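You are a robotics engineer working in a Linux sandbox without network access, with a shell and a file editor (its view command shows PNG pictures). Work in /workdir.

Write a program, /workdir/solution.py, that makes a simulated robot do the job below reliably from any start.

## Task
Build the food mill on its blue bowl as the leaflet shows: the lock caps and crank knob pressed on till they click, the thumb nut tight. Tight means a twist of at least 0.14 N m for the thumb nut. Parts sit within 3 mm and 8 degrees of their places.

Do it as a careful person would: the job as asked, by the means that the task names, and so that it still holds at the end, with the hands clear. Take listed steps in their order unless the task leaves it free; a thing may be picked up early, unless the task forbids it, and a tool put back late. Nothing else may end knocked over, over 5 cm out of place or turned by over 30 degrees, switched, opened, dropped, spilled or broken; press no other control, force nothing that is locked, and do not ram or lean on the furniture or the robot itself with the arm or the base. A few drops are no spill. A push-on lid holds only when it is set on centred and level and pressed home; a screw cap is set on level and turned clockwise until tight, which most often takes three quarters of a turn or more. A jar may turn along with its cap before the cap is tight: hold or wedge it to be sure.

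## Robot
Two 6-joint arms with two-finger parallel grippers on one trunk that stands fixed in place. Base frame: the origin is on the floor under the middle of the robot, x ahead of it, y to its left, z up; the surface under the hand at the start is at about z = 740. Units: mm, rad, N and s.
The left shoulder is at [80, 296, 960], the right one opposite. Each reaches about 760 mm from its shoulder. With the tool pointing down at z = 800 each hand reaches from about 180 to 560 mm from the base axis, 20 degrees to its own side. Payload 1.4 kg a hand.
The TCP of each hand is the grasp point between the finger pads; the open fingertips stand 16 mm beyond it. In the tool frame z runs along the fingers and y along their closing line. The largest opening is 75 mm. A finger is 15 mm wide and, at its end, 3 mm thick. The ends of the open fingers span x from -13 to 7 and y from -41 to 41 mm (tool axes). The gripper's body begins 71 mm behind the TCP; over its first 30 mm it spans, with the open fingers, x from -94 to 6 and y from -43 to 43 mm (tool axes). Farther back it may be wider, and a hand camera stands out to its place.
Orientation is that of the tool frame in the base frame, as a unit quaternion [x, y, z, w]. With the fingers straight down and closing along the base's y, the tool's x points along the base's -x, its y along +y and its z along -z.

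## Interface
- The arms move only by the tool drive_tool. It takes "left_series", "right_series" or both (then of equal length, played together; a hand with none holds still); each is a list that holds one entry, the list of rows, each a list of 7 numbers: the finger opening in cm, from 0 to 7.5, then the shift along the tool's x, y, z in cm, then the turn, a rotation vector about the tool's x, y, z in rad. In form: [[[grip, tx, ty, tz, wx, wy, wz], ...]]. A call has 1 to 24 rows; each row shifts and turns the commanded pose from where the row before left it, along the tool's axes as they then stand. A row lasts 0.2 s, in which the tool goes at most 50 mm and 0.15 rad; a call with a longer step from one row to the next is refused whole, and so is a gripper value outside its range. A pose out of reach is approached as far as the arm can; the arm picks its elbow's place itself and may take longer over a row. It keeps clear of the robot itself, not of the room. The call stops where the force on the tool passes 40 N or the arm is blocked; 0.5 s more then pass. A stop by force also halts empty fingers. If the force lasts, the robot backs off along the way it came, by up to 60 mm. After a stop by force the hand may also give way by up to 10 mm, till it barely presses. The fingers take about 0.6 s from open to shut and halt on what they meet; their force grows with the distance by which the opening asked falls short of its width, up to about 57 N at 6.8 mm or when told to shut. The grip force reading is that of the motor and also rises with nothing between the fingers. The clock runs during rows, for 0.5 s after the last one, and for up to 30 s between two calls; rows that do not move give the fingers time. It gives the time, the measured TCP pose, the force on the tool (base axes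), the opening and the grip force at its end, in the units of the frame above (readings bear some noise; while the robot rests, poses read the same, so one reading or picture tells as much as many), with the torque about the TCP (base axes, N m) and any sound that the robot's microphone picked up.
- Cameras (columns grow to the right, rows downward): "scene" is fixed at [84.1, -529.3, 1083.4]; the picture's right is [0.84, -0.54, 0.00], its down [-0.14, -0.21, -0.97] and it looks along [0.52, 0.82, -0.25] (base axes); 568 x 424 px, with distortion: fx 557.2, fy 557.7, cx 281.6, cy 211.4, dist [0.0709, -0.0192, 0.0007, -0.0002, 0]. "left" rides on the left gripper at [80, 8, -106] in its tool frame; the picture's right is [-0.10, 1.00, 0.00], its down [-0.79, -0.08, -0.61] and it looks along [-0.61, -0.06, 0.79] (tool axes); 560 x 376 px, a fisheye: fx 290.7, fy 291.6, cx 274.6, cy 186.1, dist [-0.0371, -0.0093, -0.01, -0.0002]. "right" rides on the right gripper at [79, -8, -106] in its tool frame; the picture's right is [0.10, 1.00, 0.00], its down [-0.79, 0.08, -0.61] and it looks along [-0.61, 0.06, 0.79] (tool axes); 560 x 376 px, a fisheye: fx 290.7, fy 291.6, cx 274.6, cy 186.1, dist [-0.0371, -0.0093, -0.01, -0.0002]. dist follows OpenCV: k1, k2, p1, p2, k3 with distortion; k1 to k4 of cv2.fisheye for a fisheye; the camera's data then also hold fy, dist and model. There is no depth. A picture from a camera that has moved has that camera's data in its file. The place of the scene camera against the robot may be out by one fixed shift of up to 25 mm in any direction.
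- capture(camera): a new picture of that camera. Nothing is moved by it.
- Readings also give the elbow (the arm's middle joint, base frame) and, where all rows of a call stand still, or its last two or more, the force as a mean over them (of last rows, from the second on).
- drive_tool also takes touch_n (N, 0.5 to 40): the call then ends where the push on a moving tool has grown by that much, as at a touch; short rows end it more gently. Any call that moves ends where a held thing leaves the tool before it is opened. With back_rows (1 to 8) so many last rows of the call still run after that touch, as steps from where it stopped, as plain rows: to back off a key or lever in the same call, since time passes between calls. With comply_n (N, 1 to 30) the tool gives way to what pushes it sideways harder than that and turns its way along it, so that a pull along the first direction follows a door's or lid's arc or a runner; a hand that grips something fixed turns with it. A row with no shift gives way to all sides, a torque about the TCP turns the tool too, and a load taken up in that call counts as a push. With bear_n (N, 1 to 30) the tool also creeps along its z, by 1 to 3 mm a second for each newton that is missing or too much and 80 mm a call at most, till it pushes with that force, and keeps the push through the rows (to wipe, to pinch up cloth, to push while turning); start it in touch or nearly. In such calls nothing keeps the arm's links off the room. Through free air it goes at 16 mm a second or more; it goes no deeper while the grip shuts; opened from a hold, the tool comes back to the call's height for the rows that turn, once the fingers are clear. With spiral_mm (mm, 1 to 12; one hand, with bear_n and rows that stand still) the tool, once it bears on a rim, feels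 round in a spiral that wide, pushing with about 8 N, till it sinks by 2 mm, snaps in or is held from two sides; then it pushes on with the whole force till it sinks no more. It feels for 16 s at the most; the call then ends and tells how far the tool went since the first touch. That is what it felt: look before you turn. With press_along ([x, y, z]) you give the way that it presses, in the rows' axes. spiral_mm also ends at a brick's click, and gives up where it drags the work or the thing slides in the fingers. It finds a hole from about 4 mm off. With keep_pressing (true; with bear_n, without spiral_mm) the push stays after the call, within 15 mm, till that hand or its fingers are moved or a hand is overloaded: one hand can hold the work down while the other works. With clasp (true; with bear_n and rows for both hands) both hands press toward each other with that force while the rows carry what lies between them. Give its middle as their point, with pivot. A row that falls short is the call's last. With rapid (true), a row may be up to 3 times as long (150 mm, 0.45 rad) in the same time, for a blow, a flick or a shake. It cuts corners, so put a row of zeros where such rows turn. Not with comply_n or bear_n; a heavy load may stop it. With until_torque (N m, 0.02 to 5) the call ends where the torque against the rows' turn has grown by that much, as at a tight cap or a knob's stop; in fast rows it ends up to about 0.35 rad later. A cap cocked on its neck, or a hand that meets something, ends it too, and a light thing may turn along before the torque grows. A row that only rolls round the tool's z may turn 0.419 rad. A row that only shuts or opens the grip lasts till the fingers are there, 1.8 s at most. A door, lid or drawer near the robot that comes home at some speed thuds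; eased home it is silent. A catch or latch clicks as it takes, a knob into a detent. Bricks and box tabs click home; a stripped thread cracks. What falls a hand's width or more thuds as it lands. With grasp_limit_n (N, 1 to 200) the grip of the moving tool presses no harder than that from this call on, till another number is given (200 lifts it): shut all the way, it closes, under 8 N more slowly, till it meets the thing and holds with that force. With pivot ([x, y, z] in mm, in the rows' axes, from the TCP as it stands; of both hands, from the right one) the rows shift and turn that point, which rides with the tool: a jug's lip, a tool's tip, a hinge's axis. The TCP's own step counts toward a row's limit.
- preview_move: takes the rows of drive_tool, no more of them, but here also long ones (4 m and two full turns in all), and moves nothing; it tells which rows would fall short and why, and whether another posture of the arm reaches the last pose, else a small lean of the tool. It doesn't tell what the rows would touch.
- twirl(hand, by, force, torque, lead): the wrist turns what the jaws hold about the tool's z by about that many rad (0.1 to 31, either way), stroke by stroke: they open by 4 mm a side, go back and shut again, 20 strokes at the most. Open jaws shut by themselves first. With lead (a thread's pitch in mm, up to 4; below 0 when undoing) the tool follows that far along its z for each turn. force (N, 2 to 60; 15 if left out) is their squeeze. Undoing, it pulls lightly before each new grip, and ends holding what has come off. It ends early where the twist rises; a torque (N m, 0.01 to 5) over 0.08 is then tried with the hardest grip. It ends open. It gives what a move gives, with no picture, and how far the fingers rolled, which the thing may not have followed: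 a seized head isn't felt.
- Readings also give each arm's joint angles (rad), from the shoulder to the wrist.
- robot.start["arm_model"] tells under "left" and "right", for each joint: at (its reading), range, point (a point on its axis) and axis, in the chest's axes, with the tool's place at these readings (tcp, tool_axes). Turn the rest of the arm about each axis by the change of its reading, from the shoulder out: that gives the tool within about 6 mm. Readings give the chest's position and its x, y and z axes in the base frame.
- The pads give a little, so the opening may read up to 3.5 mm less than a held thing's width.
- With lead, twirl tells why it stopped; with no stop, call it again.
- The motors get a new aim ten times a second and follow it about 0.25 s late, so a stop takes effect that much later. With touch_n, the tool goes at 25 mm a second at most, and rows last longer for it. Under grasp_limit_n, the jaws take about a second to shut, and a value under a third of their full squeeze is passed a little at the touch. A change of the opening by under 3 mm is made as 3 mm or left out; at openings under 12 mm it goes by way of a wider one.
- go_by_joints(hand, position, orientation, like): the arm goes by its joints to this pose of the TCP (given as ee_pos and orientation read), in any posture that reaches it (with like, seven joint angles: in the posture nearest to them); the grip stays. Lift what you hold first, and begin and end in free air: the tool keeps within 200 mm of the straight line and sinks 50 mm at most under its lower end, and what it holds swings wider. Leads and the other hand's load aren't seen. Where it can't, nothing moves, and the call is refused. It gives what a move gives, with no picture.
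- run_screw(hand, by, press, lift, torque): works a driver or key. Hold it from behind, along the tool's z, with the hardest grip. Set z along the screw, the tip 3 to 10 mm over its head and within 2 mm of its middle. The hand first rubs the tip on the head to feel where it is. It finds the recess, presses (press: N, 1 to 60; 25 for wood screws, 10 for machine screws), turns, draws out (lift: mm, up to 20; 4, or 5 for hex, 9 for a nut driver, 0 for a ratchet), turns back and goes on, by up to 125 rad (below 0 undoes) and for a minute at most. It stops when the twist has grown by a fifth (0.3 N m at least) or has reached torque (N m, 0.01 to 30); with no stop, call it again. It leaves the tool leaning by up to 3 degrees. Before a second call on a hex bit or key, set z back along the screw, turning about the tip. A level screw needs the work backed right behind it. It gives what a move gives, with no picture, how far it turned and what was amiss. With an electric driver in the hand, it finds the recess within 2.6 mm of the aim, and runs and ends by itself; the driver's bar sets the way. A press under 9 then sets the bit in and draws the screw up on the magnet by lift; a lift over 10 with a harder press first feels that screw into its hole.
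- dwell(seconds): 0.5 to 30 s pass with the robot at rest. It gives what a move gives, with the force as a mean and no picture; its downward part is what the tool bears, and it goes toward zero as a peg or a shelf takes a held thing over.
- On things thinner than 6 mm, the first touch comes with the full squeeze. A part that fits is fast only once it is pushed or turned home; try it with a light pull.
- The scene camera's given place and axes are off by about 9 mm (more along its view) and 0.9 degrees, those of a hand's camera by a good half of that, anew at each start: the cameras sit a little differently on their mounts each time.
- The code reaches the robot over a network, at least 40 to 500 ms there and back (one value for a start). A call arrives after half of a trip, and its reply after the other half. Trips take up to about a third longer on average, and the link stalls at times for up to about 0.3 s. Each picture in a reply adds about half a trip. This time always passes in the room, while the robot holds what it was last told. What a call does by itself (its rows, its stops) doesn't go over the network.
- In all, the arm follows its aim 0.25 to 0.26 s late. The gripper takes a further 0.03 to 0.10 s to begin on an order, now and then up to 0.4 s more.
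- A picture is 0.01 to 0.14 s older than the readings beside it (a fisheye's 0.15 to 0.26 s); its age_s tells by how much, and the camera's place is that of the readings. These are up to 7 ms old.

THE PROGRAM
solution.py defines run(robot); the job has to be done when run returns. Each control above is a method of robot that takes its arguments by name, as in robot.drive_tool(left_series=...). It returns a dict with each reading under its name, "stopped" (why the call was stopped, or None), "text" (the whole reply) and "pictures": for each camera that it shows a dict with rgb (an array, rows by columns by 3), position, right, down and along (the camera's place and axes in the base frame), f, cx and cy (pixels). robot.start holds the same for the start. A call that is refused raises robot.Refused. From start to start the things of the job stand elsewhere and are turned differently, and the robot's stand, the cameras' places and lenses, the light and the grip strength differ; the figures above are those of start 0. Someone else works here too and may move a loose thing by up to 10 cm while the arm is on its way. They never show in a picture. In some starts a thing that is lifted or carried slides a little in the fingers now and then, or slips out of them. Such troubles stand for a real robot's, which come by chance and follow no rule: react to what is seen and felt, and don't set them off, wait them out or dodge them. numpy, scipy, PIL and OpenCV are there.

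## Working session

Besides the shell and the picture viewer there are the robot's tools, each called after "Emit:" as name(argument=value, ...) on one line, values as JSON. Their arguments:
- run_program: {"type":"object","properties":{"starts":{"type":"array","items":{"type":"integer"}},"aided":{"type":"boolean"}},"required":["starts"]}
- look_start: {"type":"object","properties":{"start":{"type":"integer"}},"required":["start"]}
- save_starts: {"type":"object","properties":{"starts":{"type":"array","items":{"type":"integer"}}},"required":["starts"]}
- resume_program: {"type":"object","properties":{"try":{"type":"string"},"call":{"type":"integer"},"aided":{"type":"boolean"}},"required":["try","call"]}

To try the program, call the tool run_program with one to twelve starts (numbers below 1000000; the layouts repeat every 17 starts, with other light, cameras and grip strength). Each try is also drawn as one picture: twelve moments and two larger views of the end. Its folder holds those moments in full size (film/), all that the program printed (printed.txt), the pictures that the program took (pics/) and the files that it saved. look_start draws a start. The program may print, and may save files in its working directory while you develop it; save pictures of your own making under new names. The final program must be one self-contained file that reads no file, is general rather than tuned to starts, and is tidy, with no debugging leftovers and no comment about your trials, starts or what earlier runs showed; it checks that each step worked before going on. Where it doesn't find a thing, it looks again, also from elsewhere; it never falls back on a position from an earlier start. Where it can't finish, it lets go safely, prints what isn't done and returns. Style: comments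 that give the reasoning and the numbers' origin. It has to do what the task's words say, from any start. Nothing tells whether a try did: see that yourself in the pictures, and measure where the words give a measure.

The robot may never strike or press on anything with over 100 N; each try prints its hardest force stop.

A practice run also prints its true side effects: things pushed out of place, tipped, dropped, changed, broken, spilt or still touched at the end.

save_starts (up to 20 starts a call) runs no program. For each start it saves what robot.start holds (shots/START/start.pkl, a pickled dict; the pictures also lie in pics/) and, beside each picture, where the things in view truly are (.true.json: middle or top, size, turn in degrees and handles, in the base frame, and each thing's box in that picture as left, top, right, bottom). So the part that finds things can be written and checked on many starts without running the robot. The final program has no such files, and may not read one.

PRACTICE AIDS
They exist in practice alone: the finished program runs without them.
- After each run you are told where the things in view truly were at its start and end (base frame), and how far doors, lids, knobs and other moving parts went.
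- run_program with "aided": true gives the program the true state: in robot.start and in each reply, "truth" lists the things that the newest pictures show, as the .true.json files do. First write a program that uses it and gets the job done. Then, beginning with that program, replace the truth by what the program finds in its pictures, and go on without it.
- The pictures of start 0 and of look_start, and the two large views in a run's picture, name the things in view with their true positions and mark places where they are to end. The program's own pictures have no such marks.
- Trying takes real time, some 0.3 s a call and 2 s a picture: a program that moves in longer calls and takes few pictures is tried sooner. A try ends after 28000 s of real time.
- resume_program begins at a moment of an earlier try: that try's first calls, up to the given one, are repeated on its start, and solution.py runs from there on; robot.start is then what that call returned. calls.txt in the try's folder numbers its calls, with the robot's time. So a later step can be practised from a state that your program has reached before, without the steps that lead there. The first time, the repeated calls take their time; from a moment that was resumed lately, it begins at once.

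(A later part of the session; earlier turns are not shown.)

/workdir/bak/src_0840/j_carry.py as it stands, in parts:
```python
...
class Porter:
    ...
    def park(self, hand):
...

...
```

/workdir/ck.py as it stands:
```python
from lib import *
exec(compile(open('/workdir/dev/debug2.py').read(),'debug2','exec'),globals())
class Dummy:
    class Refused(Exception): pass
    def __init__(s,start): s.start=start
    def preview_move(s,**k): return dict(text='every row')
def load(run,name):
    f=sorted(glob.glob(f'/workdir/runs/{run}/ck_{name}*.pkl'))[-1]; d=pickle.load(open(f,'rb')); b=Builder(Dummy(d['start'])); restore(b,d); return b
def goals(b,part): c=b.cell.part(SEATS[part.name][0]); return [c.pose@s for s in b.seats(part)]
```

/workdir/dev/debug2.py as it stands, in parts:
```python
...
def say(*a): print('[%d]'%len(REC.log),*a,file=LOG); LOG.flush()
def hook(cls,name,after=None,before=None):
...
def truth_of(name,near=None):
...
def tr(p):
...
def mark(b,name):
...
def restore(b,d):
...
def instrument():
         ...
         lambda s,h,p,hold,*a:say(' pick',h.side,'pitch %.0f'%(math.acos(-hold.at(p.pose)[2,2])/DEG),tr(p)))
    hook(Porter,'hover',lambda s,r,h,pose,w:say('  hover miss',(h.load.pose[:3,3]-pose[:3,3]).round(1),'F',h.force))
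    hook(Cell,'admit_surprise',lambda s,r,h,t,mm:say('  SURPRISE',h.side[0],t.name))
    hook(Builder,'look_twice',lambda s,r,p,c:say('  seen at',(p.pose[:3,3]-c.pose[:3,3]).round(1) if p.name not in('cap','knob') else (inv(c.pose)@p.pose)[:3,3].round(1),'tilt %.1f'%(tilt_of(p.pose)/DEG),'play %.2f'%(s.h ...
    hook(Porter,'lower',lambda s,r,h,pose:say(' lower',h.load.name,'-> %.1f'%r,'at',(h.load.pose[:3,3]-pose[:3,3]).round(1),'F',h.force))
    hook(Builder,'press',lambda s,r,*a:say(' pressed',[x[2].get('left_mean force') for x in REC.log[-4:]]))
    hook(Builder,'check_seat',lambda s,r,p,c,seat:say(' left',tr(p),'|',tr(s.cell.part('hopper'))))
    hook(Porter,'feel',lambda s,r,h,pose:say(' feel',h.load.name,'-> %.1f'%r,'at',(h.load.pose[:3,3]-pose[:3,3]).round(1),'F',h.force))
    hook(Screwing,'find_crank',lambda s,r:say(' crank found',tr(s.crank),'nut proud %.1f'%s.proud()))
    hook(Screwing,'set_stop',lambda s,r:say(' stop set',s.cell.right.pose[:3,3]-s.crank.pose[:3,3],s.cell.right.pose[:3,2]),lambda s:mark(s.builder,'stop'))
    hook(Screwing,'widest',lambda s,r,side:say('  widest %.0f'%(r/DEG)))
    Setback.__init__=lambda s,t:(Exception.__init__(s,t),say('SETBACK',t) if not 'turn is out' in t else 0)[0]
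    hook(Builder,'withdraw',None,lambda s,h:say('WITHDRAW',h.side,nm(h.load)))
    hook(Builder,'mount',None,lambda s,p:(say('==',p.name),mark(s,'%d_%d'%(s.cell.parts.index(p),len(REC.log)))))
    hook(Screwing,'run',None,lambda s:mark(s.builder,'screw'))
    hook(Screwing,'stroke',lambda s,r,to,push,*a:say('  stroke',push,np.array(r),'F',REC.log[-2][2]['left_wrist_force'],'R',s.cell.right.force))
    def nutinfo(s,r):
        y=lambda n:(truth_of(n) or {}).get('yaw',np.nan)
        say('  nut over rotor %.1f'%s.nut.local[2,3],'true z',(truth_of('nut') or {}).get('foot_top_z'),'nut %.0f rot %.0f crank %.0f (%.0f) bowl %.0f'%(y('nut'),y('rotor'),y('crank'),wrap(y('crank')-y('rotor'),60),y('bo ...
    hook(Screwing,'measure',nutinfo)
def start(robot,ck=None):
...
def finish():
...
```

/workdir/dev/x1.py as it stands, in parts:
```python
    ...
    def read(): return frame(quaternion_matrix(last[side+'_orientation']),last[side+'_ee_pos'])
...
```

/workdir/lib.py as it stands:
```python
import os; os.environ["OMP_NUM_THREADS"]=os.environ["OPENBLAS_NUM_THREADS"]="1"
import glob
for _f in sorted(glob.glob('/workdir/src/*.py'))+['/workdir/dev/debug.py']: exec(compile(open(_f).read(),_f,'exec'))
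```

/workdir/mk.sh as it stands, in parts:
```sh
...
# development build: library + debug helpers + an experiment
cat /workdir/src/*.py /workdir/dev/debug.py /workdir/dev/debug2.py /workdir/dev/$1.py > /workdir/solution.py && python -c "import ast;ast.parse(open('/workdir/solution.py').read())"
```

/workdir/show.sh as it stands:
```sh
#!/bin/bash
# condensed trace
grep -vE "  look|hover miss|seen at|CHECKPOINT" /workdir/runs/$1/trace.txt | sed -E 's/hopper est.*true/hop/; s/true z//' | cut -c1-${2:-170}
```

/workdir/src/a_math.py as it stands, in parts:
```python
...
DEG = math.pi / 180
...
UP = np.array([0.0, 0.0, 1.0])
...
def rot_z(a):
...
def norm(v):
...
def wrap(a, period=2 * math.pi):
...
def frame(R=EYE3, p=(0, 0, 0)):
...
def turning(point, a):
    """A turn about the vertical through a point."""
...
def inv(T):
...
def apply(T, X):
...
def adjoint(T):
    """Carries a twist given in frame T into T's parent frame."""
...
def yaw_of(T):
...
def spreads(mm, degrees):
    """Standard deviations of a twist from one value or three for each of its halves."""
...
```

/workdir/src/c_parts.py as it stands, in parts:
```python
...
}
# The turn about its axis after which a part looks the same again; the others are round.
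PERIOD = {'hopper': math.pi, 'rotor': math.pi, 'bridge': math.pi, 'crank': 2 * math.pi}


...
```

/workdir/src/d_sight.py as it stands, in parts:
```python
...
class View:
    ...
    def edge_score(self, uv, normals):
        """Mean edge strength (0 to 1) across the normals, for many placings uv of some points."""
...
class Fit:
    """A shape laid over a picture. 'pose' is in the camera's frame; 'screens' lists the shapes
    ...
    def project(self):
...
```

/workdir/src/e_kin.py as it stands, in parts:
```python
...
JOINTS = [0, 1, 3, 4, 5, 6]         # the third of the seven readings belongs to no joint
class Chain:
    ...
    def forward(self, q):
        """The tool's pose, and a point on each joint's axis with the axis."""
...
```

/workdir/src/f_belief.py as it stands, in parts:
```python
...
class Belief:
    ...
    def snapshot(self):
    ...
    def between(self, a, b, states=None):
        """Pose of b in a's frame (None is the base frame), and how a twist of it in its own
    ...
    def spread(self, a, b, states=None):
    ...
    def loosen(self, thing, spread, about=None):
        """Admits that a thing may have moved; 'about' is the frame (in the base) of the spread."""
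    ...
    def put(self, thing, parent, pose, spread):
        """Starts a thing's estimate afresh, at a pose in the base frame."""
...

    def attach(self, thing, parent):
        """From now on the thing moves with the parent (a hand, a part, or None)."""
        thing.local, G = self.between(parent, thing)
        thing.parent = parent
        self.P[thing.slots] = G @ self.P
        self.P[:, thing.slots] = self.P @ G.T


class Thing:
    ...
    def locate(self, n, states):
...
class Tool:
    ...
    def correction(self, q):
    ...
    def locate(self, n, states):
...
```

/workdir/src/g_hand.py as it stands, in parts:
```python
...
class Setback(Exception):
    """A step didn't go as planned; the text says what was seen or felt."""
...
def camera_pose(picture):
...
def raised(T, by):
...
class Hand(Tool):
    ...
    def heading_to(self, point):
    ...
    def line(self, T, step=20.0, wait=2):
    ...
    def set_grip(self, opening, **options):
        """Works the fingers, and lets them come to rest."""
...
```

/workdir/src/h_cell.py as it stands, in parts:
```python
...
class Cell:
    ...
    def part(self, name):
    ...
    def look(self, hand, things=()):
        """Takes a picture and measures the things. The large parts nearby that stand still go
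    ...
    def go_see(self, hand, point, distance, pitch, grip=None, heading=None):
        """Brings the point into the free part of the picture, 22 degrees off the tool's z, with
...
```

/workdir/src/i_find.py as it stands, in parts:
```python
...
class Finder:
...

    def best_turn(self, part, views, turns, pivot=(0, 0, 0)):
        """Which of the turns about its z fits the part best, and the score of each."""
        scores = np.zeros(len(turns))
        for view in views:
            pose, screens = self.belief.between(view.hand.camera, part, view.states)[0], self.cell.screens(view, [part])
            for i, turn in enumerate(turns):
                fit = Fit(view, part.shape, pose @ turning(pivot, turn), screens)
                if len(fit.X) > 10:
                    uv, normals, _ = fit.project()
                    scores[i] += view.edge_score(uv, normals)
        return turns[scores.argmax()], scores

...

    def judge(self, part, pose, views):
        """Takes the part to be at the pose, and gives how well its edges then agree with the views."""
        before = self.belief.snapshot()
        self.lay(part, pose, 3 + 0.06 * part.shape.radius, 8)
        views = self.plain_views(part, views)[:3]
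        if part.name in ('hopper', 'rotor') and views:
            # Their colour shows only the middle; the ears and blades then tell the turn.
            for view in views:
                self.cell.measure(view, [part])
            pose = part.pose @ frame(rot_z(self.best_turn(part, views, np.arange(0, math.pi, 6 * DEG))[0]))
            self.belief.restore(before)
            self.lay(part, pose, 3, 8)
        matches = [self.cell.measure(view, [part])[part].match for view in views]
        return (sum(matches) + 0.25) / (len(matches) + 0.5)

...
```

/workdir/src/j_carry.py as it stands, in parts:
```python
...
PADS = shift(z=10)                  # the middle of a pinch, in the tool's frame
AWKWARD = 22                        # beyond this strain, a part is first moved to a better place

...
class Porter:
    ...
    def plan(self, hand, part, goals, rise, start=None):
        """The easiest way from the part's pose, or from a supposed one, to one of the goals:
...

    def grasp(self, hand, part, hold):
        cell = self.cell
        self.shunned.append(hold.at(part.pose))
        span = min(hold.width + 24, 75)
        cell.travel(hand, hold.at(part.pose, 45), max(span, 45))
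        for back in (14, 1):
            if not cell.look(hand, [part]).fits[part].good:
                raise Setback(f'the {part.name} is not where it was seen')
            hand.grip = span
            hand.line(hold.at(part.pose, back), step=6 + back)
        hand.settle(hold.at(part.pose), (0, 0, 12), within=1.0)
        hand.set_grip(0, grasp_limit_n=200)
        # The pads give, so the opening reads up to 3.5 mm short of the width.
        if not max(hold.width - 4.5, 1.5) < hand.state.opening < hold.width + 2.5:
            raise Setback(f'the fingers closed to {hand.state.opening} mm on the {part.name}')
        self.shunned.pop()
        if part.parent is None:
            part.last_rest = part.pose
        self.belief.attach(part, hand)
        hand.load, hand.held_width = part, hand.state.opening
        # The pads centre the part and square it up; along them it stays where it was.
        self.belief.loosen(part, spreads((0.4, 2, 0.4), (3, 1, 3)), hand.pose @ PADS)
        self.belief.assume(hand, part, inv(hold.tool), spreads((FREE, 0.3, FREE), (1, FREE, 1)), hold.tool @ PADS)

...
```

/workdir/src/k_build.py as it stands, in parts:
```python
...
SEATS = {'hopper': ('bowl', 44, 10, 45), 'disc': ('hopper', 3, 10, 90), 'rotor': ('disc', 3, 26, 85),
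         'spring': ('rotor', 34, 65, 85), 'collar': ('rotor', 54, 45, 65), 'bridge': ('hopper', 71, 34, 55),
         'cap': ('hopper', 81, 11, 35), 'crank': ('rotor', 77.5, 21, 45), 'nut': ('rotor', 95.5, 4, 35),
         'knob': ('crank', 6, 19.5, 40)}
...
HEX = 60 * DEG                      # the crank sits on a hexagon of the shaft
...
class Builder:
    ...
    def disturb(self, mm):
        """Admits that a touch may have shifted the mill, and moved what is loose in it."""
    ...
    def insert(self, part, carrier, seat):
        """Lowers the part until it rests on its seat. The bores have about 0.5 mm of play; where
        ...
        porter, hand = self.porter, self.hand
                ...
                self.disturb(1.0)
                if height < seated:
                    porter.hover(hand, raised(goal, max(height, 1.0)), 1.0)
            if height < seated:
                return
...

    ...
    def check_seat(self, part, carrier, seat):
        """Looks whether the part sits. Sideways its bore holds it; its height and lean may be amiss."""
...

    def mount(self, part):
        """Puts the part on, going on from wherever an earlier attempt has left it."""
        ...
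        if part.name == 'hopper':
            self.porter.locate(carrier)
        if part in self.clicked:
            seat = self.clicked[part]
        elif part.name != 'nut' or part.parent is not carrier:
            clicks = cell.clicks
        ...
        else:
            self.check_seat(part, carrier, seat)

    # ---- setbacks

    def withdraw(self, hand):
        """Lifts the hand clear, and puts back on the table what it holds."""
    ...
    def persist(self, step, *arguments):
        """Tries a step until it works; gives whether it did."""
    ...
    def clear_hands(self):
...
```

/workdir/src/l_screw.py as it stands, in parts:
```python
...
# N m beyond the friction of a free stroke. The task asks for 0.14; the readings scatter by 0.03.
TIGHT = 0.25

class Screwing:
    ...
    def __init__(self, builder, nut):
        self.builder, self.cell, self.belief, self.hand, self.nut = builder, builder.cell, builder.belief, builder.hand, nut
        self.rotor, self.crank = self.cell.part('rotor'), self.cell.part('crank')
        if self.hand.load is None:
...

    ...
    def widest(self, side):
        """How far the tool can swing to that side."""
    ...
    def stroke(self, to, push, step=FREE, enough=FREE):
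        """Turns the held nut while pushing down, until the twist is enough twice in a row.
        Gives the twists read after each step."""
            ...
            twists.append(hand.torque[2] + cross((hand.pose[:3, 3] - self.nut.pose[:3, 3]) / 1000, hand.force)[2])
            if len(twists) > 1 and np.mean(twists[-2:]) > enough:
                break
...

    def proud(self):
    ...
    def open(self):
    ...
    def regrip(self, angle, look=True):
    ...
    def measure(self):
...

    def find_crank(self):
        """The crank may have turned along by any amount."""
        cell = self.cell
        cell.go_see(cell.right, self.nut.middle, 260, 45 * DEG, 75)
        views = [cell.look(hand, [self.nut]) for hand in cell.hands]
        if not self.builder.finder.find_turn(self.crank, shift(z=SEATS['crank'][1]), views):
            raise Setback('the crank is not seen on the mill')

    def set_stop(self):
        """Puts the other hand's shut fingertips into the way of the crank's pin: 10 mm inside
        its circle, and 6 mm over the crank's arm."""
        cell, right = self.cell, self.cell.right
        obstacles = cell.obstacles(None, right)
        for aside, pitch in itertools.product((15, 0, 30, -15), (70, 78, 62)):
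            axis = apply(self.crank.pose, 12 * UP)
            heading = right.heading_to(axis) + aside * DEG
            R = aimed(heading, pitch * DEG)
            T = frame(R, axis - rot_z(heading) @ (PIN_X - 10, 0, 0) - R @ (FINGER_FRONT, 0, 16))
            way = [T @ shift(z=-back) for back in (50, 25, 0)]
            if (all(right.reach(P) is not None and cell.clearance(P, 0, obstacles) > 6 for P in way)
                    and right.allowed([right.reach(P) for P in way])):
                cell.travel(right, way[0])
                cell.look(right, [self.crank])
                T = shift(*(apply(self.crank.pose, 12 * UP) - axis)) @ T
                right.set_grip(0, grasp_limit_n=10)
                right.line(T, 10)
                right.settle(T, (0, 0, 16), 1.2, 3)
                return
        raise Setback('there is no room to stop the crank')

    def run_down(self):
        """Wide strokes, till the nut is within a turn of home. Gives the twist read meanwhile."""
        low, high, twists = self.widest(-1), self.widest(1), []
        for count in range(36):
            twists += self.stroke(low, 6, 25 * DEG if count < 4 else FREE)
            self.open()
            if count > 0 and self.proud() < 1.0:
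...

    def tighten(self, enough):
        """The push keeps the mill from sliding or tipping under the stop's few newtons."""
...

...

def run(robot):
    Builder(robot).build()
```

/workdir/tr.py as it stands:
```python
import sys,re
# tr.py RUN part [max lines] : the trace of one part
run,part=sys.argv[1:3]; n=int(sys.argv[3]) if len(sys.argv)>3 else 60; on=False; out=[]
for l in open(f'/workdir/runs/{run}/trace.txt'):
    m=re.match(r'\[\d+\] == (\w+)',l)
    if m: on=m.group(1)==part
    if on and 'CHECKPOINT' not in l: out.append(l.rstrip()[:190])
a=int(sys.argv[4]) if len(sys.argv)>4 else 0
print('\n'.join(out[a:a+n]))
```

```bash
cd /workdir; python - <<'E'
import re
def sub(f,a,b,n=1):
    s=open(f).read(); assert s.count(a)>=1,(f,a); open(f,'w').write(s.replace(a,b,n))
sub('src/f_belief.py','''    def attach(self, thing, parent):''','''    def spin(self, thing, angle):
        """Turns a thing about its own z, with all that it carries."""
        R = frame(rot_z(angle))
        thing.local = thing.local @ R
        self.P[thing.slots] = adjoint(inv(R)) @ self.P[thing.slots]
        self.P[:, thing.slots] = self.P[:, thing.slots] @ adjoint(inv(R)).T

    def attach(self, thing, parent):''')
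s=open('src/i_find.py').read()
a=s.index('    def best_turn('); b=s.index('    def judge(')
s=s[:a]+'''    def likely_turns(self, part, views, period, step):
        """The turns about its z with which the part's edges lie best on the views', best first."""
        turns = np.arange(0, period, step)
        scores = np.zeros(len(turns))
        for view in views:
            pose, screens = self.belief.between(view.hand.camera, part, view.states)[0], self.cell.screens(view, [part])
            for i, turn in enumerate(turns):
                fit = Fit(view, part.shape, pose @ frame(rot_z(turn)), screens)
                if len(fit.X) > 10:
                    uv, normals, _ = fit.project()
                    scores[i] += view.edge_score(uv, normals)
        peaks = np.flatnonzero((scores >= np.roll(scores, 1)) & (scores >= np.roll(scores, -1)))
        return turns[peaks[np.argsort(-scores[peaks])]]

    def find_turn(self, part, views):
        """Finds how far a part on the shaft has turned along with it; gives whether the views
        show that. A turn that hides much of the part would fit by its hub alone."""
        before, best = self.belief.snapshot(), (0.62, None)
        for turn in self.likely_turns(part, views, 2 * math.pi, 4 * DEG)[:5]:
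            self.belief.spin(part.parent, turn)
            self.belief.loosen(part.parent, spreads(0, (0, 0, 8)))
            fits = [self.cell.measure(view, [part])[part] for view in views]
            matches = [fit.match for fit in fits if fit.seen > 0.7]
            if matches and np.mean(matches) > best[0]:
                best = np.mean(matches), self.belief.snapshot()
            self.belief.restore(before)
        self.belief.restore(best[1] or before)
        return best[1] is not None

'''+s[b:]
s=s.replace("pose = part.pose @ frame(rot_z(self.best_turn(part, views, np.arange(0, math.pi, 6 * DEG))[0]))","pose = part.pose @ frame(rot_z(self.likely_turns(part, views, math.pi, 6 * DEG)[0]))")
open('src/i_find.py','w').write(s)

f='src/k_build.py'
sub(f,'''            if height < seated:
                return
''','''            if height < -5:
                raise Setback(f'the {part.name} has passed beside its seat')
            if height < seated:
                return
''')
sub(f,'''    def mount(self, part):''','''    def find_crank(self):
        """Looks from above how the crank and the rotor stand; gives the angle between their hexagons."""
        cell, rotor, crank = self.cell, self.cell.part('rotor'), self.cell.part('crank')
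        cell.park(cell.right)
        self.disturb(0.7)
        seat = frame(rot_z(round(yaw_of(crank.local) / HEX) * HEX), SEATS['crank'][1] * UP)
        self.belief.put(crank, rotor, rotor.pose @ seat, spreads(0.5, (1, 1.5, 7)))
        views = []
        for pitch, aside in ((5, 0), (25, 25), (20, -25)):
            cell.go_see(self.hand, apply(rotor.pose, 60 * UP), 220, pitch * DEG, 75,
                        self.hand.heading_to(rotor.middle) + aside * DEG)
            views.append(cell.look(self.hand))
            if len(views) > 1 and self.finder.find_turn(crank, views):
                for view in views:
                    cell.measure(view, [rotor])
                return wrap(yaw_of(crank.local), HEX)
        raise Setback('the crank is not seen on the mill')

    def centre_crank(self, knob):
        """The hexagon has 10 degrees of play to either side, and the nut drags the crank to the
        end of it. So the crank is turned back to the middle by its knob."""
        hand, rotor = self.hand, self.cell.part('rotor')
        for _ in range(4):
            askew = self.find_crank()
            if abs(askew) < 4 * DEG:
                return
            hold = self.porter.plan(hand, knob, [knob.pose], 45)[1]
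            if hold is None:
                raise Setback('there is no way to hold the knob')
            self.porter.close_on(hand, knob, hold, 15)
            hand.line(turning(rotor.middle, -askew) @ hand.pose, 3)
            hand.set_grip(hand.state.opening + 14)
            hand.line(raised(hand.pose, 45))
        raise Setback(f'the crank stays {askew / DEG:.0f} degrees askew on the shaft')

    def mount(self, part):''')
sub(f,'''            self.porter.locate(carrier)
''','''            self.porter.locate(carrier)
        if part.name == 'knob':
            self.find_crank()
''')
sub(f,'''            self.check_seat(part, carrier, seat)

    # ---- setbacks''','''            self.check_seat(part, carrier, seat)
        if part.name == 'knob':
            self.centre_crank(part)

    # ---- setbacks''')
f='src/j_carry.py'
sub(f,'''    def grasp(self, hand, part, hold):
        cell = self.cell''','''    def close_on(self, hand, part, hold, force):
        cell = self.cell''')
sub(f,"hand.set_grip(0, grasp_limit_n=200)","hand.set_grip(0, grasp_limit_n=force)")
sub(f,'''        self.shunned.pop()
''','''        self.shunned.pop()

    def grasp(self, hand, part, hold):
        self.close_on(hand, part, hold, HARDEST)
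''')
sub(f,'''AWKWARD = 22 ''','''HARDEST = 200                       # as a limit of the grip's force, this lifts it
AWKWARD = 22 ''')
sub('src/c_parts.py','''# The turn about its axis after which a part looks the same again; the others are round.
PERIOD = {'hopper': math.pi, 'rotor': math.pi, 'bridge': math.pi, 'crank': 2 * math.pi}
''','')
f='src/l_screw.py'
s=open(f).read()
a=s.index('    def find_crank('); b=s.index('    def run_down(')
s=s[:a]+s[b:]
a=s.index('    def tighten('); b=s.index('def run(robot)')
s=s[:a]+'''    def tighten(self, friction):
        """Turns on under a firm push until the twist has risen to TIGHT."""
        low, high, push = self.widest(-1), self.widest(1), FIRM
        for _ in range(8):
            self.regrip(high)
            twists = np.array(self.stroke(low, push, 6 * DEG, friction + TIGHT)) - friction
            self.open()
            if np.mean(twists[-3:]) > TIGHT:
                return
        raise Setback('the nut does not get tight')

    def run(self):
        self.tighten(self.run_down())
        self.measure()
        self.hand.line(raised(self.hand.pose, 45))
        if self.proud() > 2:
            raise Setback(f'the nut is tight {self.proud():.1f} mm short of the crank')


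'''+s[b:]
s=s.replace("len(twists) > 1 and np.mean(twists[-2:]) > enough","len(twists) > 2 and np.mean(twists[-3:]) > enough").replace("until the twist is enough twice in a row.","until the last three twists are enough.")
s=s.replace("TIGHT = 0.25","TIGHT = 0.19\nFIRM = 34").replace("grasp_limit_n=200","grasp_limit_n=HARDEST")
s=s.replace("self.rotor, self.crank = self.cell.part('rotor'), self.cell.part('crank')","self.rotor = self.cell.part('rotor')")
open(f,'w').write(s)
f='dev/debug2.py'
s=open(f).read()
s=s.replace("""    hook(Screwing,'find_crank',lambda s,r:say(' crank found',tr(s.crank),'nut proud %.1f'%s.proud()))
    hook(Screwing,'set_stop',lambda s,r:say(' stop set',s.cell.right.pose[:3,3]-s.crank.pose[:3,3],s.cell.right.pose[:3,2]),lambda s:mark(s.builder,'stop'))
""","""    def crankinfo(s,r):
        y=lambda n:(truth_of(n) or {}).get('yaw',np.nan); c=s.cell
        say(' crank askew %.1f (true %.0f)'%(r/DEG,wrap(y('crank')-y('rotor'),60)),'crank %.0f/%.0f rotor %.0f/%.0f'%(yaw_of(c.part('crank').pose)/DEG,y('crank'),yaw_of(c.part('rotor').pose)/DEG,y('rotor')),'sd %.1f'%(math.sqrt(c.belief.spread(c.part('rotor'),c.part('crank'))[5,5])/DEG),'nut-rot %.0f'%wrap(y('nut')-y('rotor'),360))
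    hook(Builder,'find_crank',crankinfo)
    hook(Screwing,'tighten',None,lambda s,f:(say(' friction %.3f'%f),mark(s.builder,'tighten')))
""").replace("'nut %.0f rot %.0f crank %.0f (%.0f) bowl %.0f'%(y('nut'),y('rotor'),","'nut-rot %.0f rot %.0f crank %.0f (%.0f) bowl %.0f'%(wrap(y('nut')-y('rotor'),360),y('rotor'),")
open(f,'w').write(s)
E
grep -n PERIOD src/*; cat > dev/x18.py <<'E'
def run(robot):
    import glob
    global ATTEMPTS
    ATTEMPTS=2
    for s in (39,41,45):
        ck=glob.glob('/workdir/runs/028_start%d/ck_10_*.pkl'%s)[0]
        if norm(np.array(pickle.load(open(ck,'rb'))['nodes'][0]['state'][0][:3,3])-robot.start['left_ee_pos'])<1: break
    b=start(robot,ck)
    try:
        for p in b.cell.parts[10:]:
            if b.persist(b.mount,p): b.done.append(p)
        b.clear_hands()
    except Exception as e:
        import traceback; traceback.print_exc()
    finally: mark(b,'end'); finish()
E
./mk.sh x18
```

```text
(no output)
```

Emit:
resume_program(try="028_start45", call=793, aided=true)

```text
start 45: the program ran to its end; ended at 1448 s after 572 calls; force stops 0; side effects: none; picture: runs/035_start45/film.png
truly, at the start (base frame, mm): mill bowl middle [538.0, 150.0, 771.0], turned -89.0 degrees; mill hopper middle [586.0, 352.0, 786.0], turned -72.0 degrees; sieve disc middle [640.0, -144.0, 754.0], turned -39.0 degrees; mill rotor middle [603.0, 0.0, 790.0], turned -54.0 degrees; rotor spring middle [453.0, 257.0, 750.0], turned -30.0 degrees; spring collar middle [327.0, 281.0, 745.0], turned -25.0 degrees; mill bridge middle [474.0, -70.0, 745.0], turned 26.0 degrees; mill crank middle [415.0, 304.0, 753.0], turned 59.0 degrees; lock cap middle [389.0, 241.0, 748.0], turned -160.0 degrees; lock cap middle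 [322.0, 121.0, 748.0], turned -25.0 degrees; thumb nut middle [397.0, 115.0, 751.0], turned 94.0 degrees; crank knob middle [337.0, 66.0, 751.0], turned -65.0 degrees; red tin lid middle [359.0, -271.0, 746.0], turned -91.0 degrees; annatto tin middle [444.0, -272.0, 764.0], turned -91.0 degrees; orange tin lid middle [358.0, -351.0, 746.0], turned -91.0 degrees; thyme tin middle [443.0, -352.0, 764.0], turned -91.0 degrees
truly, at the end (base frame, mm): mill bowl middle [537.0, 150.0, 771.0], turned -90.0 degrees; mill hopper middle [538.0, 151.0, 830.0], turned -34.0 degrees; sieve disc middle [539.0, 152.0, 801.0], turned -4.0 degrees; mill rotor middle [539.0, 151.0, 840.0], turned -138.0 degrees; rotor spring middle [538.0, 151.0, 834.0], turned -165.0 degrees; spring collar middle [538.0, 151.0, 849.0], turned -132.0 degrees; mill bridge middle [538.0, 151.0, 860.0], turned -34.0 degrees; mill crank middle [518.0, 139.0, 881.0], turned -149.0 degrees; lock cap middle [477.0, 192.0, 873.0], turned -163.0 degrees; lock cap middle [598.0, 110.0, 873.0], turned -13.0 degrees; thumb nut middle [539.0, 151.0, 890.0], turned 42.0 degrees; crank knob middle [497.0, 126.0, 890.0], turned 132.0 degrees; orange tin lid middle [358.0, -351.0, 746.0], turned -91.0 degrees; red tin lid middle [359.0, -271.0, 746.0], turned -91.0 degrees; thyme tin middle [443.0, -352.0, 764.0], turned -91.0 degrees; annatto tin middle [444.0, -272.0, 764.0], turned -91.0 degrees
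Setback: a pose is out of the left arm's reach.
Setback: the crank is not seen on the mill.
Setback: the crank is not seen on the mill.
```

```bash
cd /workdir; ./show.sh 035_start45 200 | tail -n +22 | head -70; python tr.py 035_start45 knob 200 | tail -40 | cut -c1-150
```

```text
[167]   stroke 6 [0.08] F [-4.1, -0.5, 3.8] R [-0.03  0.04  0.16]
[173]   nut over rotor 92.5  [883.0, 905.0] nut-rot 67 rot -64 crank -64 (0) bowl -89 hop [539 150 830] y-33 t0 z784
[181]   stroke 6 [0.07] F [-4.2, 0.3, -0.5] R [0.   0.02 0.32]
[193]   stroke 6 [0.08] F [-5.0, 1.4, 0.4] R [0.01 0.   0.16]
[199]   nut over rotor 91.7  [882.0, 904.0] nut-rot -158 rot -117 crank -117 (0) bowl -89 hop [539 150 830] y-33 t0 z784
[207]   stroke 6 [0.04] F [3.8, 0.1, 7.4] R [0.02 0.21 0.25]
[219]   stroke 6 [0.1] F [-3.2, 0.2, 6.3] R [-0.19 -0.2  -0.29]
[224]   nut over rotor 90.9  [881.0, 904.0] nut-rot -72 rot -121 crank -121 (0) bowl -89 hop [539 150 830] y-34 t0 z784
[232]   stroke 6 [0.06] F [-3.0, 0.8, 5.6] R [ 0.04  0.11 -0.26]
[242]   stroke 6 [0.08] F [-2.9, 0.3, 4.9] R [-0.03 -0.03 -0.24]
[248]   nut over rotor 90.0  [880.0, 903.0] nut-rot 13 rot -123 crank -123 (0) bowl -89 hop [539 150 830] y-34 t0 z784
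[256]   stroke 6 [0.05] F [-3.5, 1.3, 7.2] R [-0.13 -0.5   0.21]
[258]  friction 0.067
[258]   widest -70
[258]   widest 80
[261]   nut over rotor 89.8  [880.0, 903.0] nut-rot -126 rot -124 crank -125 (-1) bowl -89 hop [539 150 830] y-33 t0 z784
[295]   stroke 34 [0.08 0.07 0.06 0.11 0.05 0.05 0.09 0.11 0.09 0.08 0.04 0.07 0.09 0.07 0.05 0.07 0.05 0.09 0.03 0.07 0.07 0.06 0.08 0.08 0.1 ] F [-1.7, -1.0, 31.7] R [-0.13  0.04  0.03]
[300]   nut over rotor 89.3  [880.0, 902.0] nut-rot 86 rot -124 crank -129 (-5) bowl -89 hop [539 150 830] y-34 t0 z784
[334]   stroke 34 [0.05 0.08 0.04 0.11 0.06 0.06 0.09 0.09 0.05 0.07 0.07 0.05 0.05 0.06 0.08 0.09 0.04 0.08 0.05 0.11 0.11 0.07 0.08 0.07 0.07] F [-0.9, -1.3, 27.1] R [ 0.31 -0.18  0.45]
[340]   nut over rotor 88.9  [879.0, 902.0] nut-rot -62 rot -125 crank -134 (-9) bowl -89 hop [536 150 830] y-34 t0 z784
[370]   stroke 34 [0.08 0.09 0.08 0.09 0.05 0.1  0.05 0.08 0.07 0.06 0.09 0.02 0.07 0.06 0.07 0.07 0.1  0.15 0.21 0.24 0.29 0.28] F [-0.8, 0.2, 31.6] R [ 0.06  0.35 -0.2 ]
[374]   nut over rotor 88.6  [879.0, 901.0] nut-rot -180 rot -137 crank -149 (-12) bowl -90 hop [537 150 830] y-34 t0 z784
[375] == knob
[380]  crank askew -13.7 (true -12) crank -148/-149 rotor 45/-137 sd 0.4 nut-rot -180
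[387]  pick left pitch 22 knob est [337.3  63.6 751.5] y115 t89.8 z751.4 true [337  66 751] y-65 t88 z739
[401]  picked left open 21.1 slid [-4.8  0.4  0.7  0.9  8.3 -0.1]
[409]  lower knob -> 4.1 at [0.2 0.4 2.2] F [-2.08  1.58  6.46]
[414]  pick left pitch 14 knob est [379.   60.6 751. ] y60 t90.0 z751.0 true [380  63 751] y150 t90 z738
[421]   !! ['the left forearm leant on something, up to 5 N']
[422]   !! ['the left forearm leant on something, up to 4 N']
[423]   !! ['the left forearm leant on something, up to 7 N']
[424]   !! ['the left forearm leant on something, up to 7 N']
[425]   !! ['the left forearm leant on something, up to 9 N']
[426]   !! ['the left forearm leant on something, up to 10 N']
[427]   !! ['the left forearm leant on something, up to 11 N']
[428]   !! ['the left forearm leant on something, up to 10 N']
[429]   !! ['the left forearm leant on something, up to 9 N']
[431]  picked left open 20.8 slid [ 1.  -0.1  0.7  0.2  0.3  0.1]
[463]  lower knob -> 0.6 at [ 3.  -2.4 -0.8] F [-1.56  0.09  4.64]
[467]   !! ['heard: snap']
[468]  pressed [[0.37, -0.36, 8.52], [-0.22, -1.19, 11.13], [0.74, -0.95, 13.69], [0.64, 0.34, -3.23]]
[474]  left knob est [497.4 125.6 890.3] y-28 t1.2 z874.6 true [497 126 890] y132 t1 z874 | hop [538 151 830] y-34 t0 z784
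[484] SETBACK the crank is not seen on the mill
[484] WITHDRAW left None
[487] WITHDRAW right None
[490] == knob
[500] SETBACK the crank is not seen on the mill
[500] WITHDRAW left None
[503] WITHDRAW right None
[420]   look l bow:0.00! hop:0.00! kno:0.82
[421]   !! ['the left forearm leant on something, up to 5 N']
[422]   !! ['the left forearm leant on something, up to 4 N']
[423]   !! ['the left forearm leant on something, up to 7 N']
[424]   !! ['the left forearm leant on something, up to 7 N']
[425]   !! ['the left forearm leant on something, up to 9 N']
[426]   !! ['the left forearm leant on something, up to 10 N']
[427]   !! ['the left forearm leant on something, up to 11 N']
[428]   !! ['the left forearm leant on something, up to 10 N']
[429]   !! ['the left forearm leant on something, up to 9 N']
[431]   look l bow:0.00! hop:0.90! kno:0.88
[431]  picked left open 20.8 slid [ 1.  -0.1  0.7  0.2  0.3  0.1]
[435]   look l hop:0.81 bri:0.85 cra:0.76 kno:0.83
[438]   look r bow:1.00! hop:0.85 bri:0.90 cra:0.65 kno:0.68
[441]   look l hop:0.86 bri:0.83 cra:0.69 kno:0.84
[443]   look r bow:1.00! hop:0.87 bri:0.91 cra:0.85 kno:0.77
[443]   seen at [46.  -1.3 30.1] tilt 1.7 play 0.28
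[449]   hover miss [ 0.1  0.5 -0. ] F [ 1.03 -0.51  0.14]
[451]   look l hop:0.85 bri:0.85 cra:0.70 kno:0.79
[453]   look r bow:1.00! hop:0.87 bri:0.91 cra:0.82 kno:0.84
[453]   seen at [47.9  0.5 28.3] tilt 1.4 play -0.00
[463]  lower knob -> 0.6 at [ 3.  -2.4 -0.8] F [-1.56  0.09  4.64]
[467]   !! ['heard: snap']
[468]  pressed [[0.37, -0.36, 8.52], [-0.22, -1.19, 11.13], [0.74, -0.95, 13.69], [0.64, 0.34, -3.23]]
[473]   look l hop:0.82! bri:0.91 cra:0.91 kno:0.88
[474]   look r bow:1.00! hop:0.88 bri:0.91 cra:0.85 kno:0.81
[474]  left knob est [497.4 125.6 890.3] y-28 t1.2 z874.6 true [497 126 890] y132 t1 z874 | hopper est [538.3 150.7 830.4] y146 t0.2 z784.3 true [538 
[478]   look l bow:0.88! hop:0.86 bri:0.83
[481]   look l bow:0.99! hop:0.87 bri:0.78
[484]   look l bow:0.58! hop:0.80 bri:0.82
[484] SETBACK the crank is not seen on the mill
[484] WITHDRAW left None
[487] WITHDRAW right None
[490] == knob
[494]   look l bow:0.94! hop:0.80 bri:0.77
[497]   look l bow:0.93 hop:0.87 bri:0.78
[500]   look l bow:0.64! hop:0.80 bri:0.81
[500] SETBACK the crank is not seen on the mill
[500] WITHDRAW left None
[503] WITHDRAW right None
```

```bash
cd /workdir; cat src/e_kin.py; python lg.py 035_start45 413 431 | cut -c1-200; ./show.sh 035_start45 200 | head -22; python - <<'E'
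import pickle
L=pickle.load(open('/workdir/runs/035_start45/log.pkl','rb'))['log']
for i in (419,421,425,428,429):
    r=L[i][2]; print(i,{k:r.get(k) for k in ('left_joint angles','left_elbow','left_ee_pos','left_orientation','right_ee_pos')})
E
```

```text
# ----------------------------------------------------------------------------------------------
# The arm's kinematics, and a model of how its true pose differs from its readings.
# ----------------------------------------------------------------------------------------------

JOINTS = [0, 1, 3, 4, 5, 6]         # the third of the seven readings belongs to no joint


class Chain:
    """One arm. Its errors are 6 joint offsets, 4 bendings under weight, 3 link lengths and the
    shift (3) and tilt (2) of its foot. Their spreads are set to cover the 2 to 6 degrees and
    few millimetres that the robot's description gives."""

    SPREAD = np.array([0.9 * DEG] + [2.2 * DEG] * 5 + [0.15 * DEG, 0.2 * DEG, 0.5 * DEG, 1.0 * DEG]
                      + [1.5] * 3 + [20.0] * 3 + [0.5 * DEG, 0.8 * DEG])
    MASS = [1.3, 1.0, 0.4, 0.4, 0.7]        # rough kg of the links; only their ratio matters

    def __init__(self, model, chest):
        self.zero = np.array(model['at'])[JOINTS]
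        self.limits = np.array(model['range'])[JOINTS]
        self.points = np.array(model['point'])[JOINTS] + chest
        self.axes = unit(np.array(model['axis'])[JOINTS])
        u, _, vt = np.linalg.svd(np.array(model['tool_axes']).T)
        self.tool = frame(u @ vt, np.array(model['tcp']) + chest)
        self.foot = self.points[0]

    def forward(self, q):
        """The tool's pose, and a point on each joint's axis with the axis."""
        R, t = EYE3, np.zeros(3)
        points, axes = np.empty((6, 3)), np.empty((6, 3))
        for i in range(6):
            points[i], axes[i] = R @ self.points[i] + t, R @ self.axes[i]
            R = R @ rot(self.axes[i] * (q[i] - self.zero[i]))
            t = points[i] - R @ self.points[i]
        return frame(R, t) @ self.tool, points, axes

    def pose(self, q):
        return self.forward(q)[0]

    def solve(self, T, q):
        """Joint angles near q that give the pose T, or None if it is out of reach."""
        q = np.array(q, float)
        lever = 200.0               # weighs a turn against a shift
        for _ in range(30):
            now, points, axes = self.forward(q)
            miss = np.concatenate([T[:3, 3] - now[:3, 3], lever * turn_of(T[:3, :3] @ now[:3, :3].T)])
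            if miss @ miss < 1e-4:
                return q
            J = np.vstack([cross(axes.T, (now[:3, 3] - points).T), lever * axes.T])
            step = np.linalg.solve(J.T @ J + 4 * np.eye(6), J.T @ miss)
            q += step * min(1.0, 0.5 / np.abs(step).max())
        return None

    def guess(self, T):
        """A posture with the elbow up that points at T, for 'solve' to start from."""
        heading = math.atan2(T[1, 3] - self.foot[1], T[0, 3] - self.foot[0])
        local = rot_z(-heading) @ T[:3, :3]
        pitch = math.atan2(local[0, 2], -local[2, 2])
        roll = yaw_of(rot_y(pitch) @ local @ np.diag([-1.0, 1.0, -1.0]))
        return np.array([-heading, 0.8, 1.2, float(np.clip(1.1 - pitch, -1.2, 1.4)), math.pi / 2, roll])

    def room(self, q):
        """Least distance of the joints from their limits."""
        return -1.0 if q is None else np.minimum(q - self.limits[:, 0], self.limits[:, 1] - q).min()

    def correction(self, q, errors):
        """The motion that takes the tool as read to the tool as it is, and how that varies
        with the errors (as twists in the base frame)."""
        read, points, axes = self.forward(q)
        weights = [(points[1] + points[2]) / 2, (points[2] + points[3]) / 2, points[4], points[5],
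                   apply(read, (-40, 0, -100))]
        load = np.array([sum(axes[i] @ cross(weights[k] - points[i], -9.81e-3 * self.MASS[k] * UP)
                             for k in range(i - 1, 5)) for i in range(1, 5)])
        bent = q + errors[:6]
        bent[1:5] += errors[6:10] * load
        true, points, axes = self.forward(bent)
        links = unit(points[2:5] - points[1:4])
        true[:3, 3] += errors[10:13] @ links
        foot = shift(*(self.foot + errors[13:16])) @ frame(rot((*errors[16:], 0))) @ shift(*-self.foot)
        J = np.zeros((6, 18))
        J[:3, :6], J[3:, :6] = cross(points.T, axes.T), axes.T
        J[:, 6:10] = J[:, 1:5] * load
        J[:3, 10:13] = links.T
        J[:, 13:] = adjoint(shift(*self.foot))[:, :5]
        return foot @ true @ inv(read), J

    def prior(self):
        """Covariance of the errors. The fingertips are off by millimetres though the angles are
        off by degrees, so the errors cancel, to about 4 mm, in the middle of the arm's range."""
        T = frame(aimed(0, 0), (500, self.foot[1], 900))
        J = self.correction(self.solve(T, self.guess(T)), np.zeros(18))[1]
        G = (adjoint(shift(*-T[:3, 3])) @ J)[:3]
        return np.linalg.inv(np.diag(self.SPREAD ** -2) + G.T @ G / 4.0 ** 2)


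413 capture left
414 drive_tool left 16 {} 1330.5 [340.7, 80.2, 781.4] F [0.5, -0.5, -1.2] o 46.2 0.0 
415 drive_tool left 16 {} 1334.4 [375.8, 57.8, 796.1] F [1.79, -0.86, -1.16] o 46.2 0.1 
416 capture left
417 capture left
418 drive_tool left 4 {} 1336.4 [380.9, 53.6, 778.5] F [-0.13, 0.07, 0.85] o 46.2 0.1 
419 capture left
420 drive_tool left 5 {} 1338.4 [380.7, 52.3, 761.3] F [-1.43, 0.26, 2.09] o 46.2 0.0 ['the left forearm leant on something, up to 5 N']
421 drive_tool left 3 {} 1339.7 [379.5, 52.5, 760.2] F [-1.5, 0.78, 1.46] o 46.2 0.0 ['the left forearm leant on something, up to 4 N']
422 drive_tool left 3 {} 1341.0 [379.3, 53.2, 759.6] F [0.75, -1.39, 2.48] o 45.9 0.0 ['the left forearm leant on something, up to 7 N']
423 drive_tool left 3 {} 1342.2 [379.8, 54.3, 759.7] F [-0.1, -2.57, 1.89] o 45.9 0.0 ['the left forearm leant on something, up to 7 N']
424 drive_tool left 3 {} 1343.5 [379.7, 56.4, 759.6] F [-1.68, -0.76, 2.59] o 46.2 0.0 ['the left forearm leant on something, up to 9 N']
425 drive_tool left 3 {} 1344.8 [379.7, 56.7, 758.8] F [-0.51, -1.32, 2.36] o 46.2 0.1 ['the left forearm leant on something, up to 10 N']
426 drive_tool left 1 {'grasp_limit_n': 200} 1345.8 [380.0, 56.8, 758.6] F [0.38, -1.6, 2.3] o 20.8 49.8 ['the left forearm leant on something, up to 11 N']
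427 drive_tool left 1 {} 1346.7 [380.0, 56.8, 758.6] F [0.48, -1.82, 2.39] o 20.8 50.1 ['the left forearm leant on something, up to 10 N']
428 drive_tool left 4 {} 1348.2 [371.1, 63.7, 786.1] F [0.29, -0.36, -1.35] o 20.8 49.6 ['the left forearm leant on something, up to 9 N']
429 capture left
430 capture left
[0] == nut
[4]  pick left pitch 22 nut est [397.7 114.2 749.9] y-3 t0.2 z739.1 true [397 115 751] y94 t0 z740
[15]  picked left open 25.4 slid [-0.3  0.1  0.  -0.9 -1.  -0. ]
[49]  lower nut -> 0.4 at [-1.3  0.8 -2.1] F [-0.56 -0.05  7.94]
[50]   widest -70
[50]   widest 80
[55]   stroke 6 [0.01 0.06 0.09] F [-3.9, 0.1, 5.6] R [0.46 0.26 0.12]
[61]   nut over rotor 94.5  [885.0, 907.0] nut-rot 102 rot -47 crank -47 (0) bowl -89 hop [539 149 830] y-33 t0 z784
[73]   stroke 6 [0.07 0.03 0.07 0.06 0.02 0.07] F [-3.6, -0.1, 3.8] R [0.44 0.07 0.14]
[78] SETBACK a pose is out of the left arm's reach
[78] WITHDRAW left None
[80] WITHDRAW right None
[83] == nut
[96]   widest -70
[96]   widest 70
[101]   stroke 6 [0.06 0.09 0.05] F [-5.1, 0.8, 1.8] R [ 0.62 -0.14 -0.1 ]
[107]   nut over rotor 94.2  [884.0, 907.0] nut-rot -108 rot -53 crank -50 (3) bowl -89 hop [539 149 830] y-33 t0 z784
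[119]   stroke 6 [0.04 0.08 0.07 0.05 0.11 0.04] F [-4.8, -0.2, 0.4] R [ 0.1  -0.07  0.28]
[136]   stroke 6 [0.07 0.08 0.05 0.05 0.12 0.1 ] F [-4.0, 1.8, -0.5] R [0.15 0.24 0.16]
[142]   nut over rotor 93.2  [883.0, 906.0] nut-rot -18 rot -61 crank -61 (0) bowl -89 hop [539 150 830] y-33 t0 z784
[155]   stroke 6 [0.07 0.04 0.04 0.02 0.06 0.08] F [-3.7, 0.6, 1.6] R [ 0.32  0.26 -0.33]
[167]   stroke 6 [0.08] F [-4.1, -0.5, 3.8] R [-0.03  0.04  0.16]
419 {'left_joint angles': None, 'left_elbow': None, 'left_ee_pos': None, 'left_orientation': None, 'right_ee_pos': None}
421 {'left_joint angles': [0.45, 0.756, 0.0, 1.782, 0.559, 1.318, 1.471], 'left_elbow': [240.7, 211.9, 1151.9], 'left_ee_pos': [379.5, 52.5, 760.2], 'left_orientation': [-0.482, 0.867, -0.09, -0.09], 'right_ee_pos': [326.2, -309.4, 929.6]}
425 {'left_joint angles': [0.442, 0.761, 0.0, 1.777, 0.572, 1.323, 1.47], 'left_elbow': [242.9, 213.9, 1150.8], 'left_ee_pos': [379.7, 56.7, 758.8], 'left_orientation': [-0.486, 0.865, -0.084, -0.093], 'right_ee_pos': [326.2, -309.4, 929.6]}
428 {'left_joint angles': [0.436, 0.693, 0.0, 1.766, 0.698, 1.328, 1.47], 'left_elbow': [230.9, 220.0, 1163.1], 'left_ee_pos': [371.1, 63.7, 786.1], 'left_orientation': [-0.49, 0.863, -0.065, -0.104], 'right_ee_pos': [326.2, -309.4, 929.6]}
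429 {'left_joint angles': None, 'left_elbow': None, 'left_ee_pos': None, 'left_orientation': None, 'right_ee_pos': None}
```

View /workdir/runs/035_start45/film.png

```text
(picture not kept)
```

```bash
cd /workdir; cat > t51.py <<'E'
from ck import *
b=load('035_start45','11_375'); c=b.cell; h=c.left
L=pickle.load(open('/workdir/runs/035_start45/log.pkl','rb'))['log']
for i in (415,418,420,425,428):
    r=L[i][2]; q=np.array(r['left_joint angles'])[JOINTS]; T,P,A=h.chain.forward(q)
    print(i,q,'\n',P[2:].round(0).tolist(),'tcp',T[:3,3],'z',T[:3,2],'x',T[:3,0],'cam',apply(T,(80,8,-106)))
print(h.chain.limits)
for p in c.parts: print(p.name,p.middle)
E
python t51.py; grep -l "leant" runs/*/trace.txt | head -20; grep -h "leant" runs/028*/trace.txt | cut -c1-150| head
```

```text
415 [0.44 0.68 1.74 0.71 1.31 1.45] 
 [[229.0, 221.0, 1165.0], [415.0, 133.0, 1020.0], [452.0, 115.0, 947.0], [412.0, 124.0, 912.0]] tcp [376.12  57.74 796.69] z [-0.1  -0.23 -0.97] x [-0.52 -0.81  0.25] cam [338.18  21.59 918.97]
418 [0.44 0.72 1.76 0.62 1.31 1.47] 
 [[235.0, 217.0, 1159.0], [414.0, 132.0, 1002.0], [452.0, 114.0, 930.0], [414.0, 122.0, 894.0]] tcp [380.9   54.07 778.7 ] z [-0.08 -0.24 -0.97] x [-0.52 -0.82  0.25] cam [340.98  18.53 900.54]
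420 [0.45 0.75 1.79 0.55 1.31 1.47] 
 [[240.0, 214.0, 1153.0], [410.0, 132.0, 985.0], [449.0, 113.0, 913.0], [411.0, 122.0, 877.0]] tcp [380.44  52.52 761.57] z [-0.06 -0.25 -0.97] x [-0.52 -0.82  0.25] cam [338.56  17.95 883.02]
425 [0.44 0.76 1.78 0.57 1.32 1.47] 
 [[242.0, 214.0, 1151.0], [413.0, 133.0, 984.0], [451.0, 115.0, 911.0], [412.0, 124.0, 876.0]] tcp [379.78  56.51 759.26] z [-0.08 -0.23 -0.97] x [-0.51 -0.83  0.24] cam [340.26  19.48 880.78]
428 [0.44 0.69 1.77 0.7  1.33 1.47] 
 [[231.0, 220.0, 1163.0], [413.0, 135.0, 1011.0], [448.0, 119.0, 936.0], [408.0, 128.0, 903.0]] tcp [371.29  63.9  786.29] z [-0.11 -0.21 -0.97] x [-0.5  -0.83  0.24] cam [336.92  23.66 908.36]
[[-2.58  3.02]
 [-1.54  2.06]
 [ 0.03  3.05]
 [-1.54  1.54]
 [ 0.03  3.11]
 [-2.06  2.06]]
bowl [537.57 150.49 771.24]
hopper [537.38 150.18 830.37]
disc [536.41 151.32 801.97]
rotor [537.38 150.86 840.13]
spring [537.44 150.11 834.03]
collar [537.32 150.2  849.65]
bridge [536.81 150.74 860.55]
cap [475.84 190.85 873.72]
cap [598.8  110.03 873.46]
crank [550.36 131.89 880.86]
nut [536.94 151.16 889.99]
knob [336.73  64.87 751.48]
runs/035_start45/trace.txt
```

```bash
cd /workdir; ls runs/035_start45/film | head -30; cat > t52.py <<'E'
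from ck import *
b=load('035_start45','end'); c=b.cell
pic=c.robot.start['pictures']['scene']; C=inv(camera_pose(pic))
fs=sorted(glob.glob('/workdir/runs/035_start45/film/*')); f=[x for x in fs if 'scene' in x or 1][-1]; print(f)
im=cv2.imread(sys.argv[1] if len(sys.argv)>1 else f); print(im.shape); k=3
im=cv2.resize(np.uint8(255*(im/255)**0.5),None,fx=k,fy=k,interpolation=cv2.INTER_CUBIC)
def px(X):
    x=apply(C,X); uv=cv2.projectPoints(x.reshape(-1,1,3),np.zeros(3),np.zeros(3),np.array([[pic['f'],0,pic['cx']],[0,pic['fy'],pic['cy']],[0,0,1]]),np.array(pic['dist']))[0].ravel()
    return tuple(np.int32(uv*k)),pic['f']*k/x[2]
for h in c.hands:
    q=h.state.q; T,P,A=h.chain.forward(q); F=h.correction(q)[0]
    print(apply(inv(T),P).round(0), (A@T[:3,:3]).round(2), q)
    for i in (3,4,5):
        for s in (-40,-20,0,20,40,60):
            u,sc=px(apply(F,P[i]+s*A[i])); cv2.circle(im,u,5 if s==0 else 2,[(0,0,255),(0,255,0),(255,0,0)][i-3],-1)
        u,sc=px(apply(F,P[i])); cv2.circle(im,u,int(30*sc),[(0,0,255),(0,255,0),(255,0,0)][i-3],1)
cv2.imwrite('v/a.png',im[:800,:1400])
E
python t52.py
```

```text
00_0s.png
01_54s.png
02_100s.png
03_142s.png
04_221s.png
05_345s.png
06_526s.png
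07_686s.png
08_843s.png
09_990s.png
10_1221s.png
11_1448s.png
/workdir/runs/035_start45/film/11_1448s.png
(400, 640, 3)
[[ 270.   -2.  -51.]
 [ 241.   -2.  -87.]
 [ 186.   -6. -345.]
 [ -44.   -1. -240.]
 [ -84.    1. -166.]
 [ -44.    0. -131.]] [[ 0.22  0.01  0.98]
 [ 0.01  1.   -0.02]
 [ 0.01  1.   -0.02]
 [ 0.01  1.   -0.02]
 [-1.    0.01  0.  ]
 [-0.   -0.   -1.  ]] [ 0.04 -0.01  2.03  0.9   1.56 -0.01]
[[ 265.    8.  -35.]
 [ 239.    8.  -72.]
 [ 191.   10. -331.]
 [ -44.    1. -240.]
 [ -83.   -1. -166.]
 [ -44.    0. -131.]] [[-0.16  0.01 -0.99]
 [-0.03  1.    0.01]
 [-0.03  1.    0.01]
 [-0.03  1.    0.01]
 [ 1.    0.03  0.  ]
 [ 0.   -0.    1.  ]] [-0.04  0.03  2.    0.96  1.56 -0.03]
```

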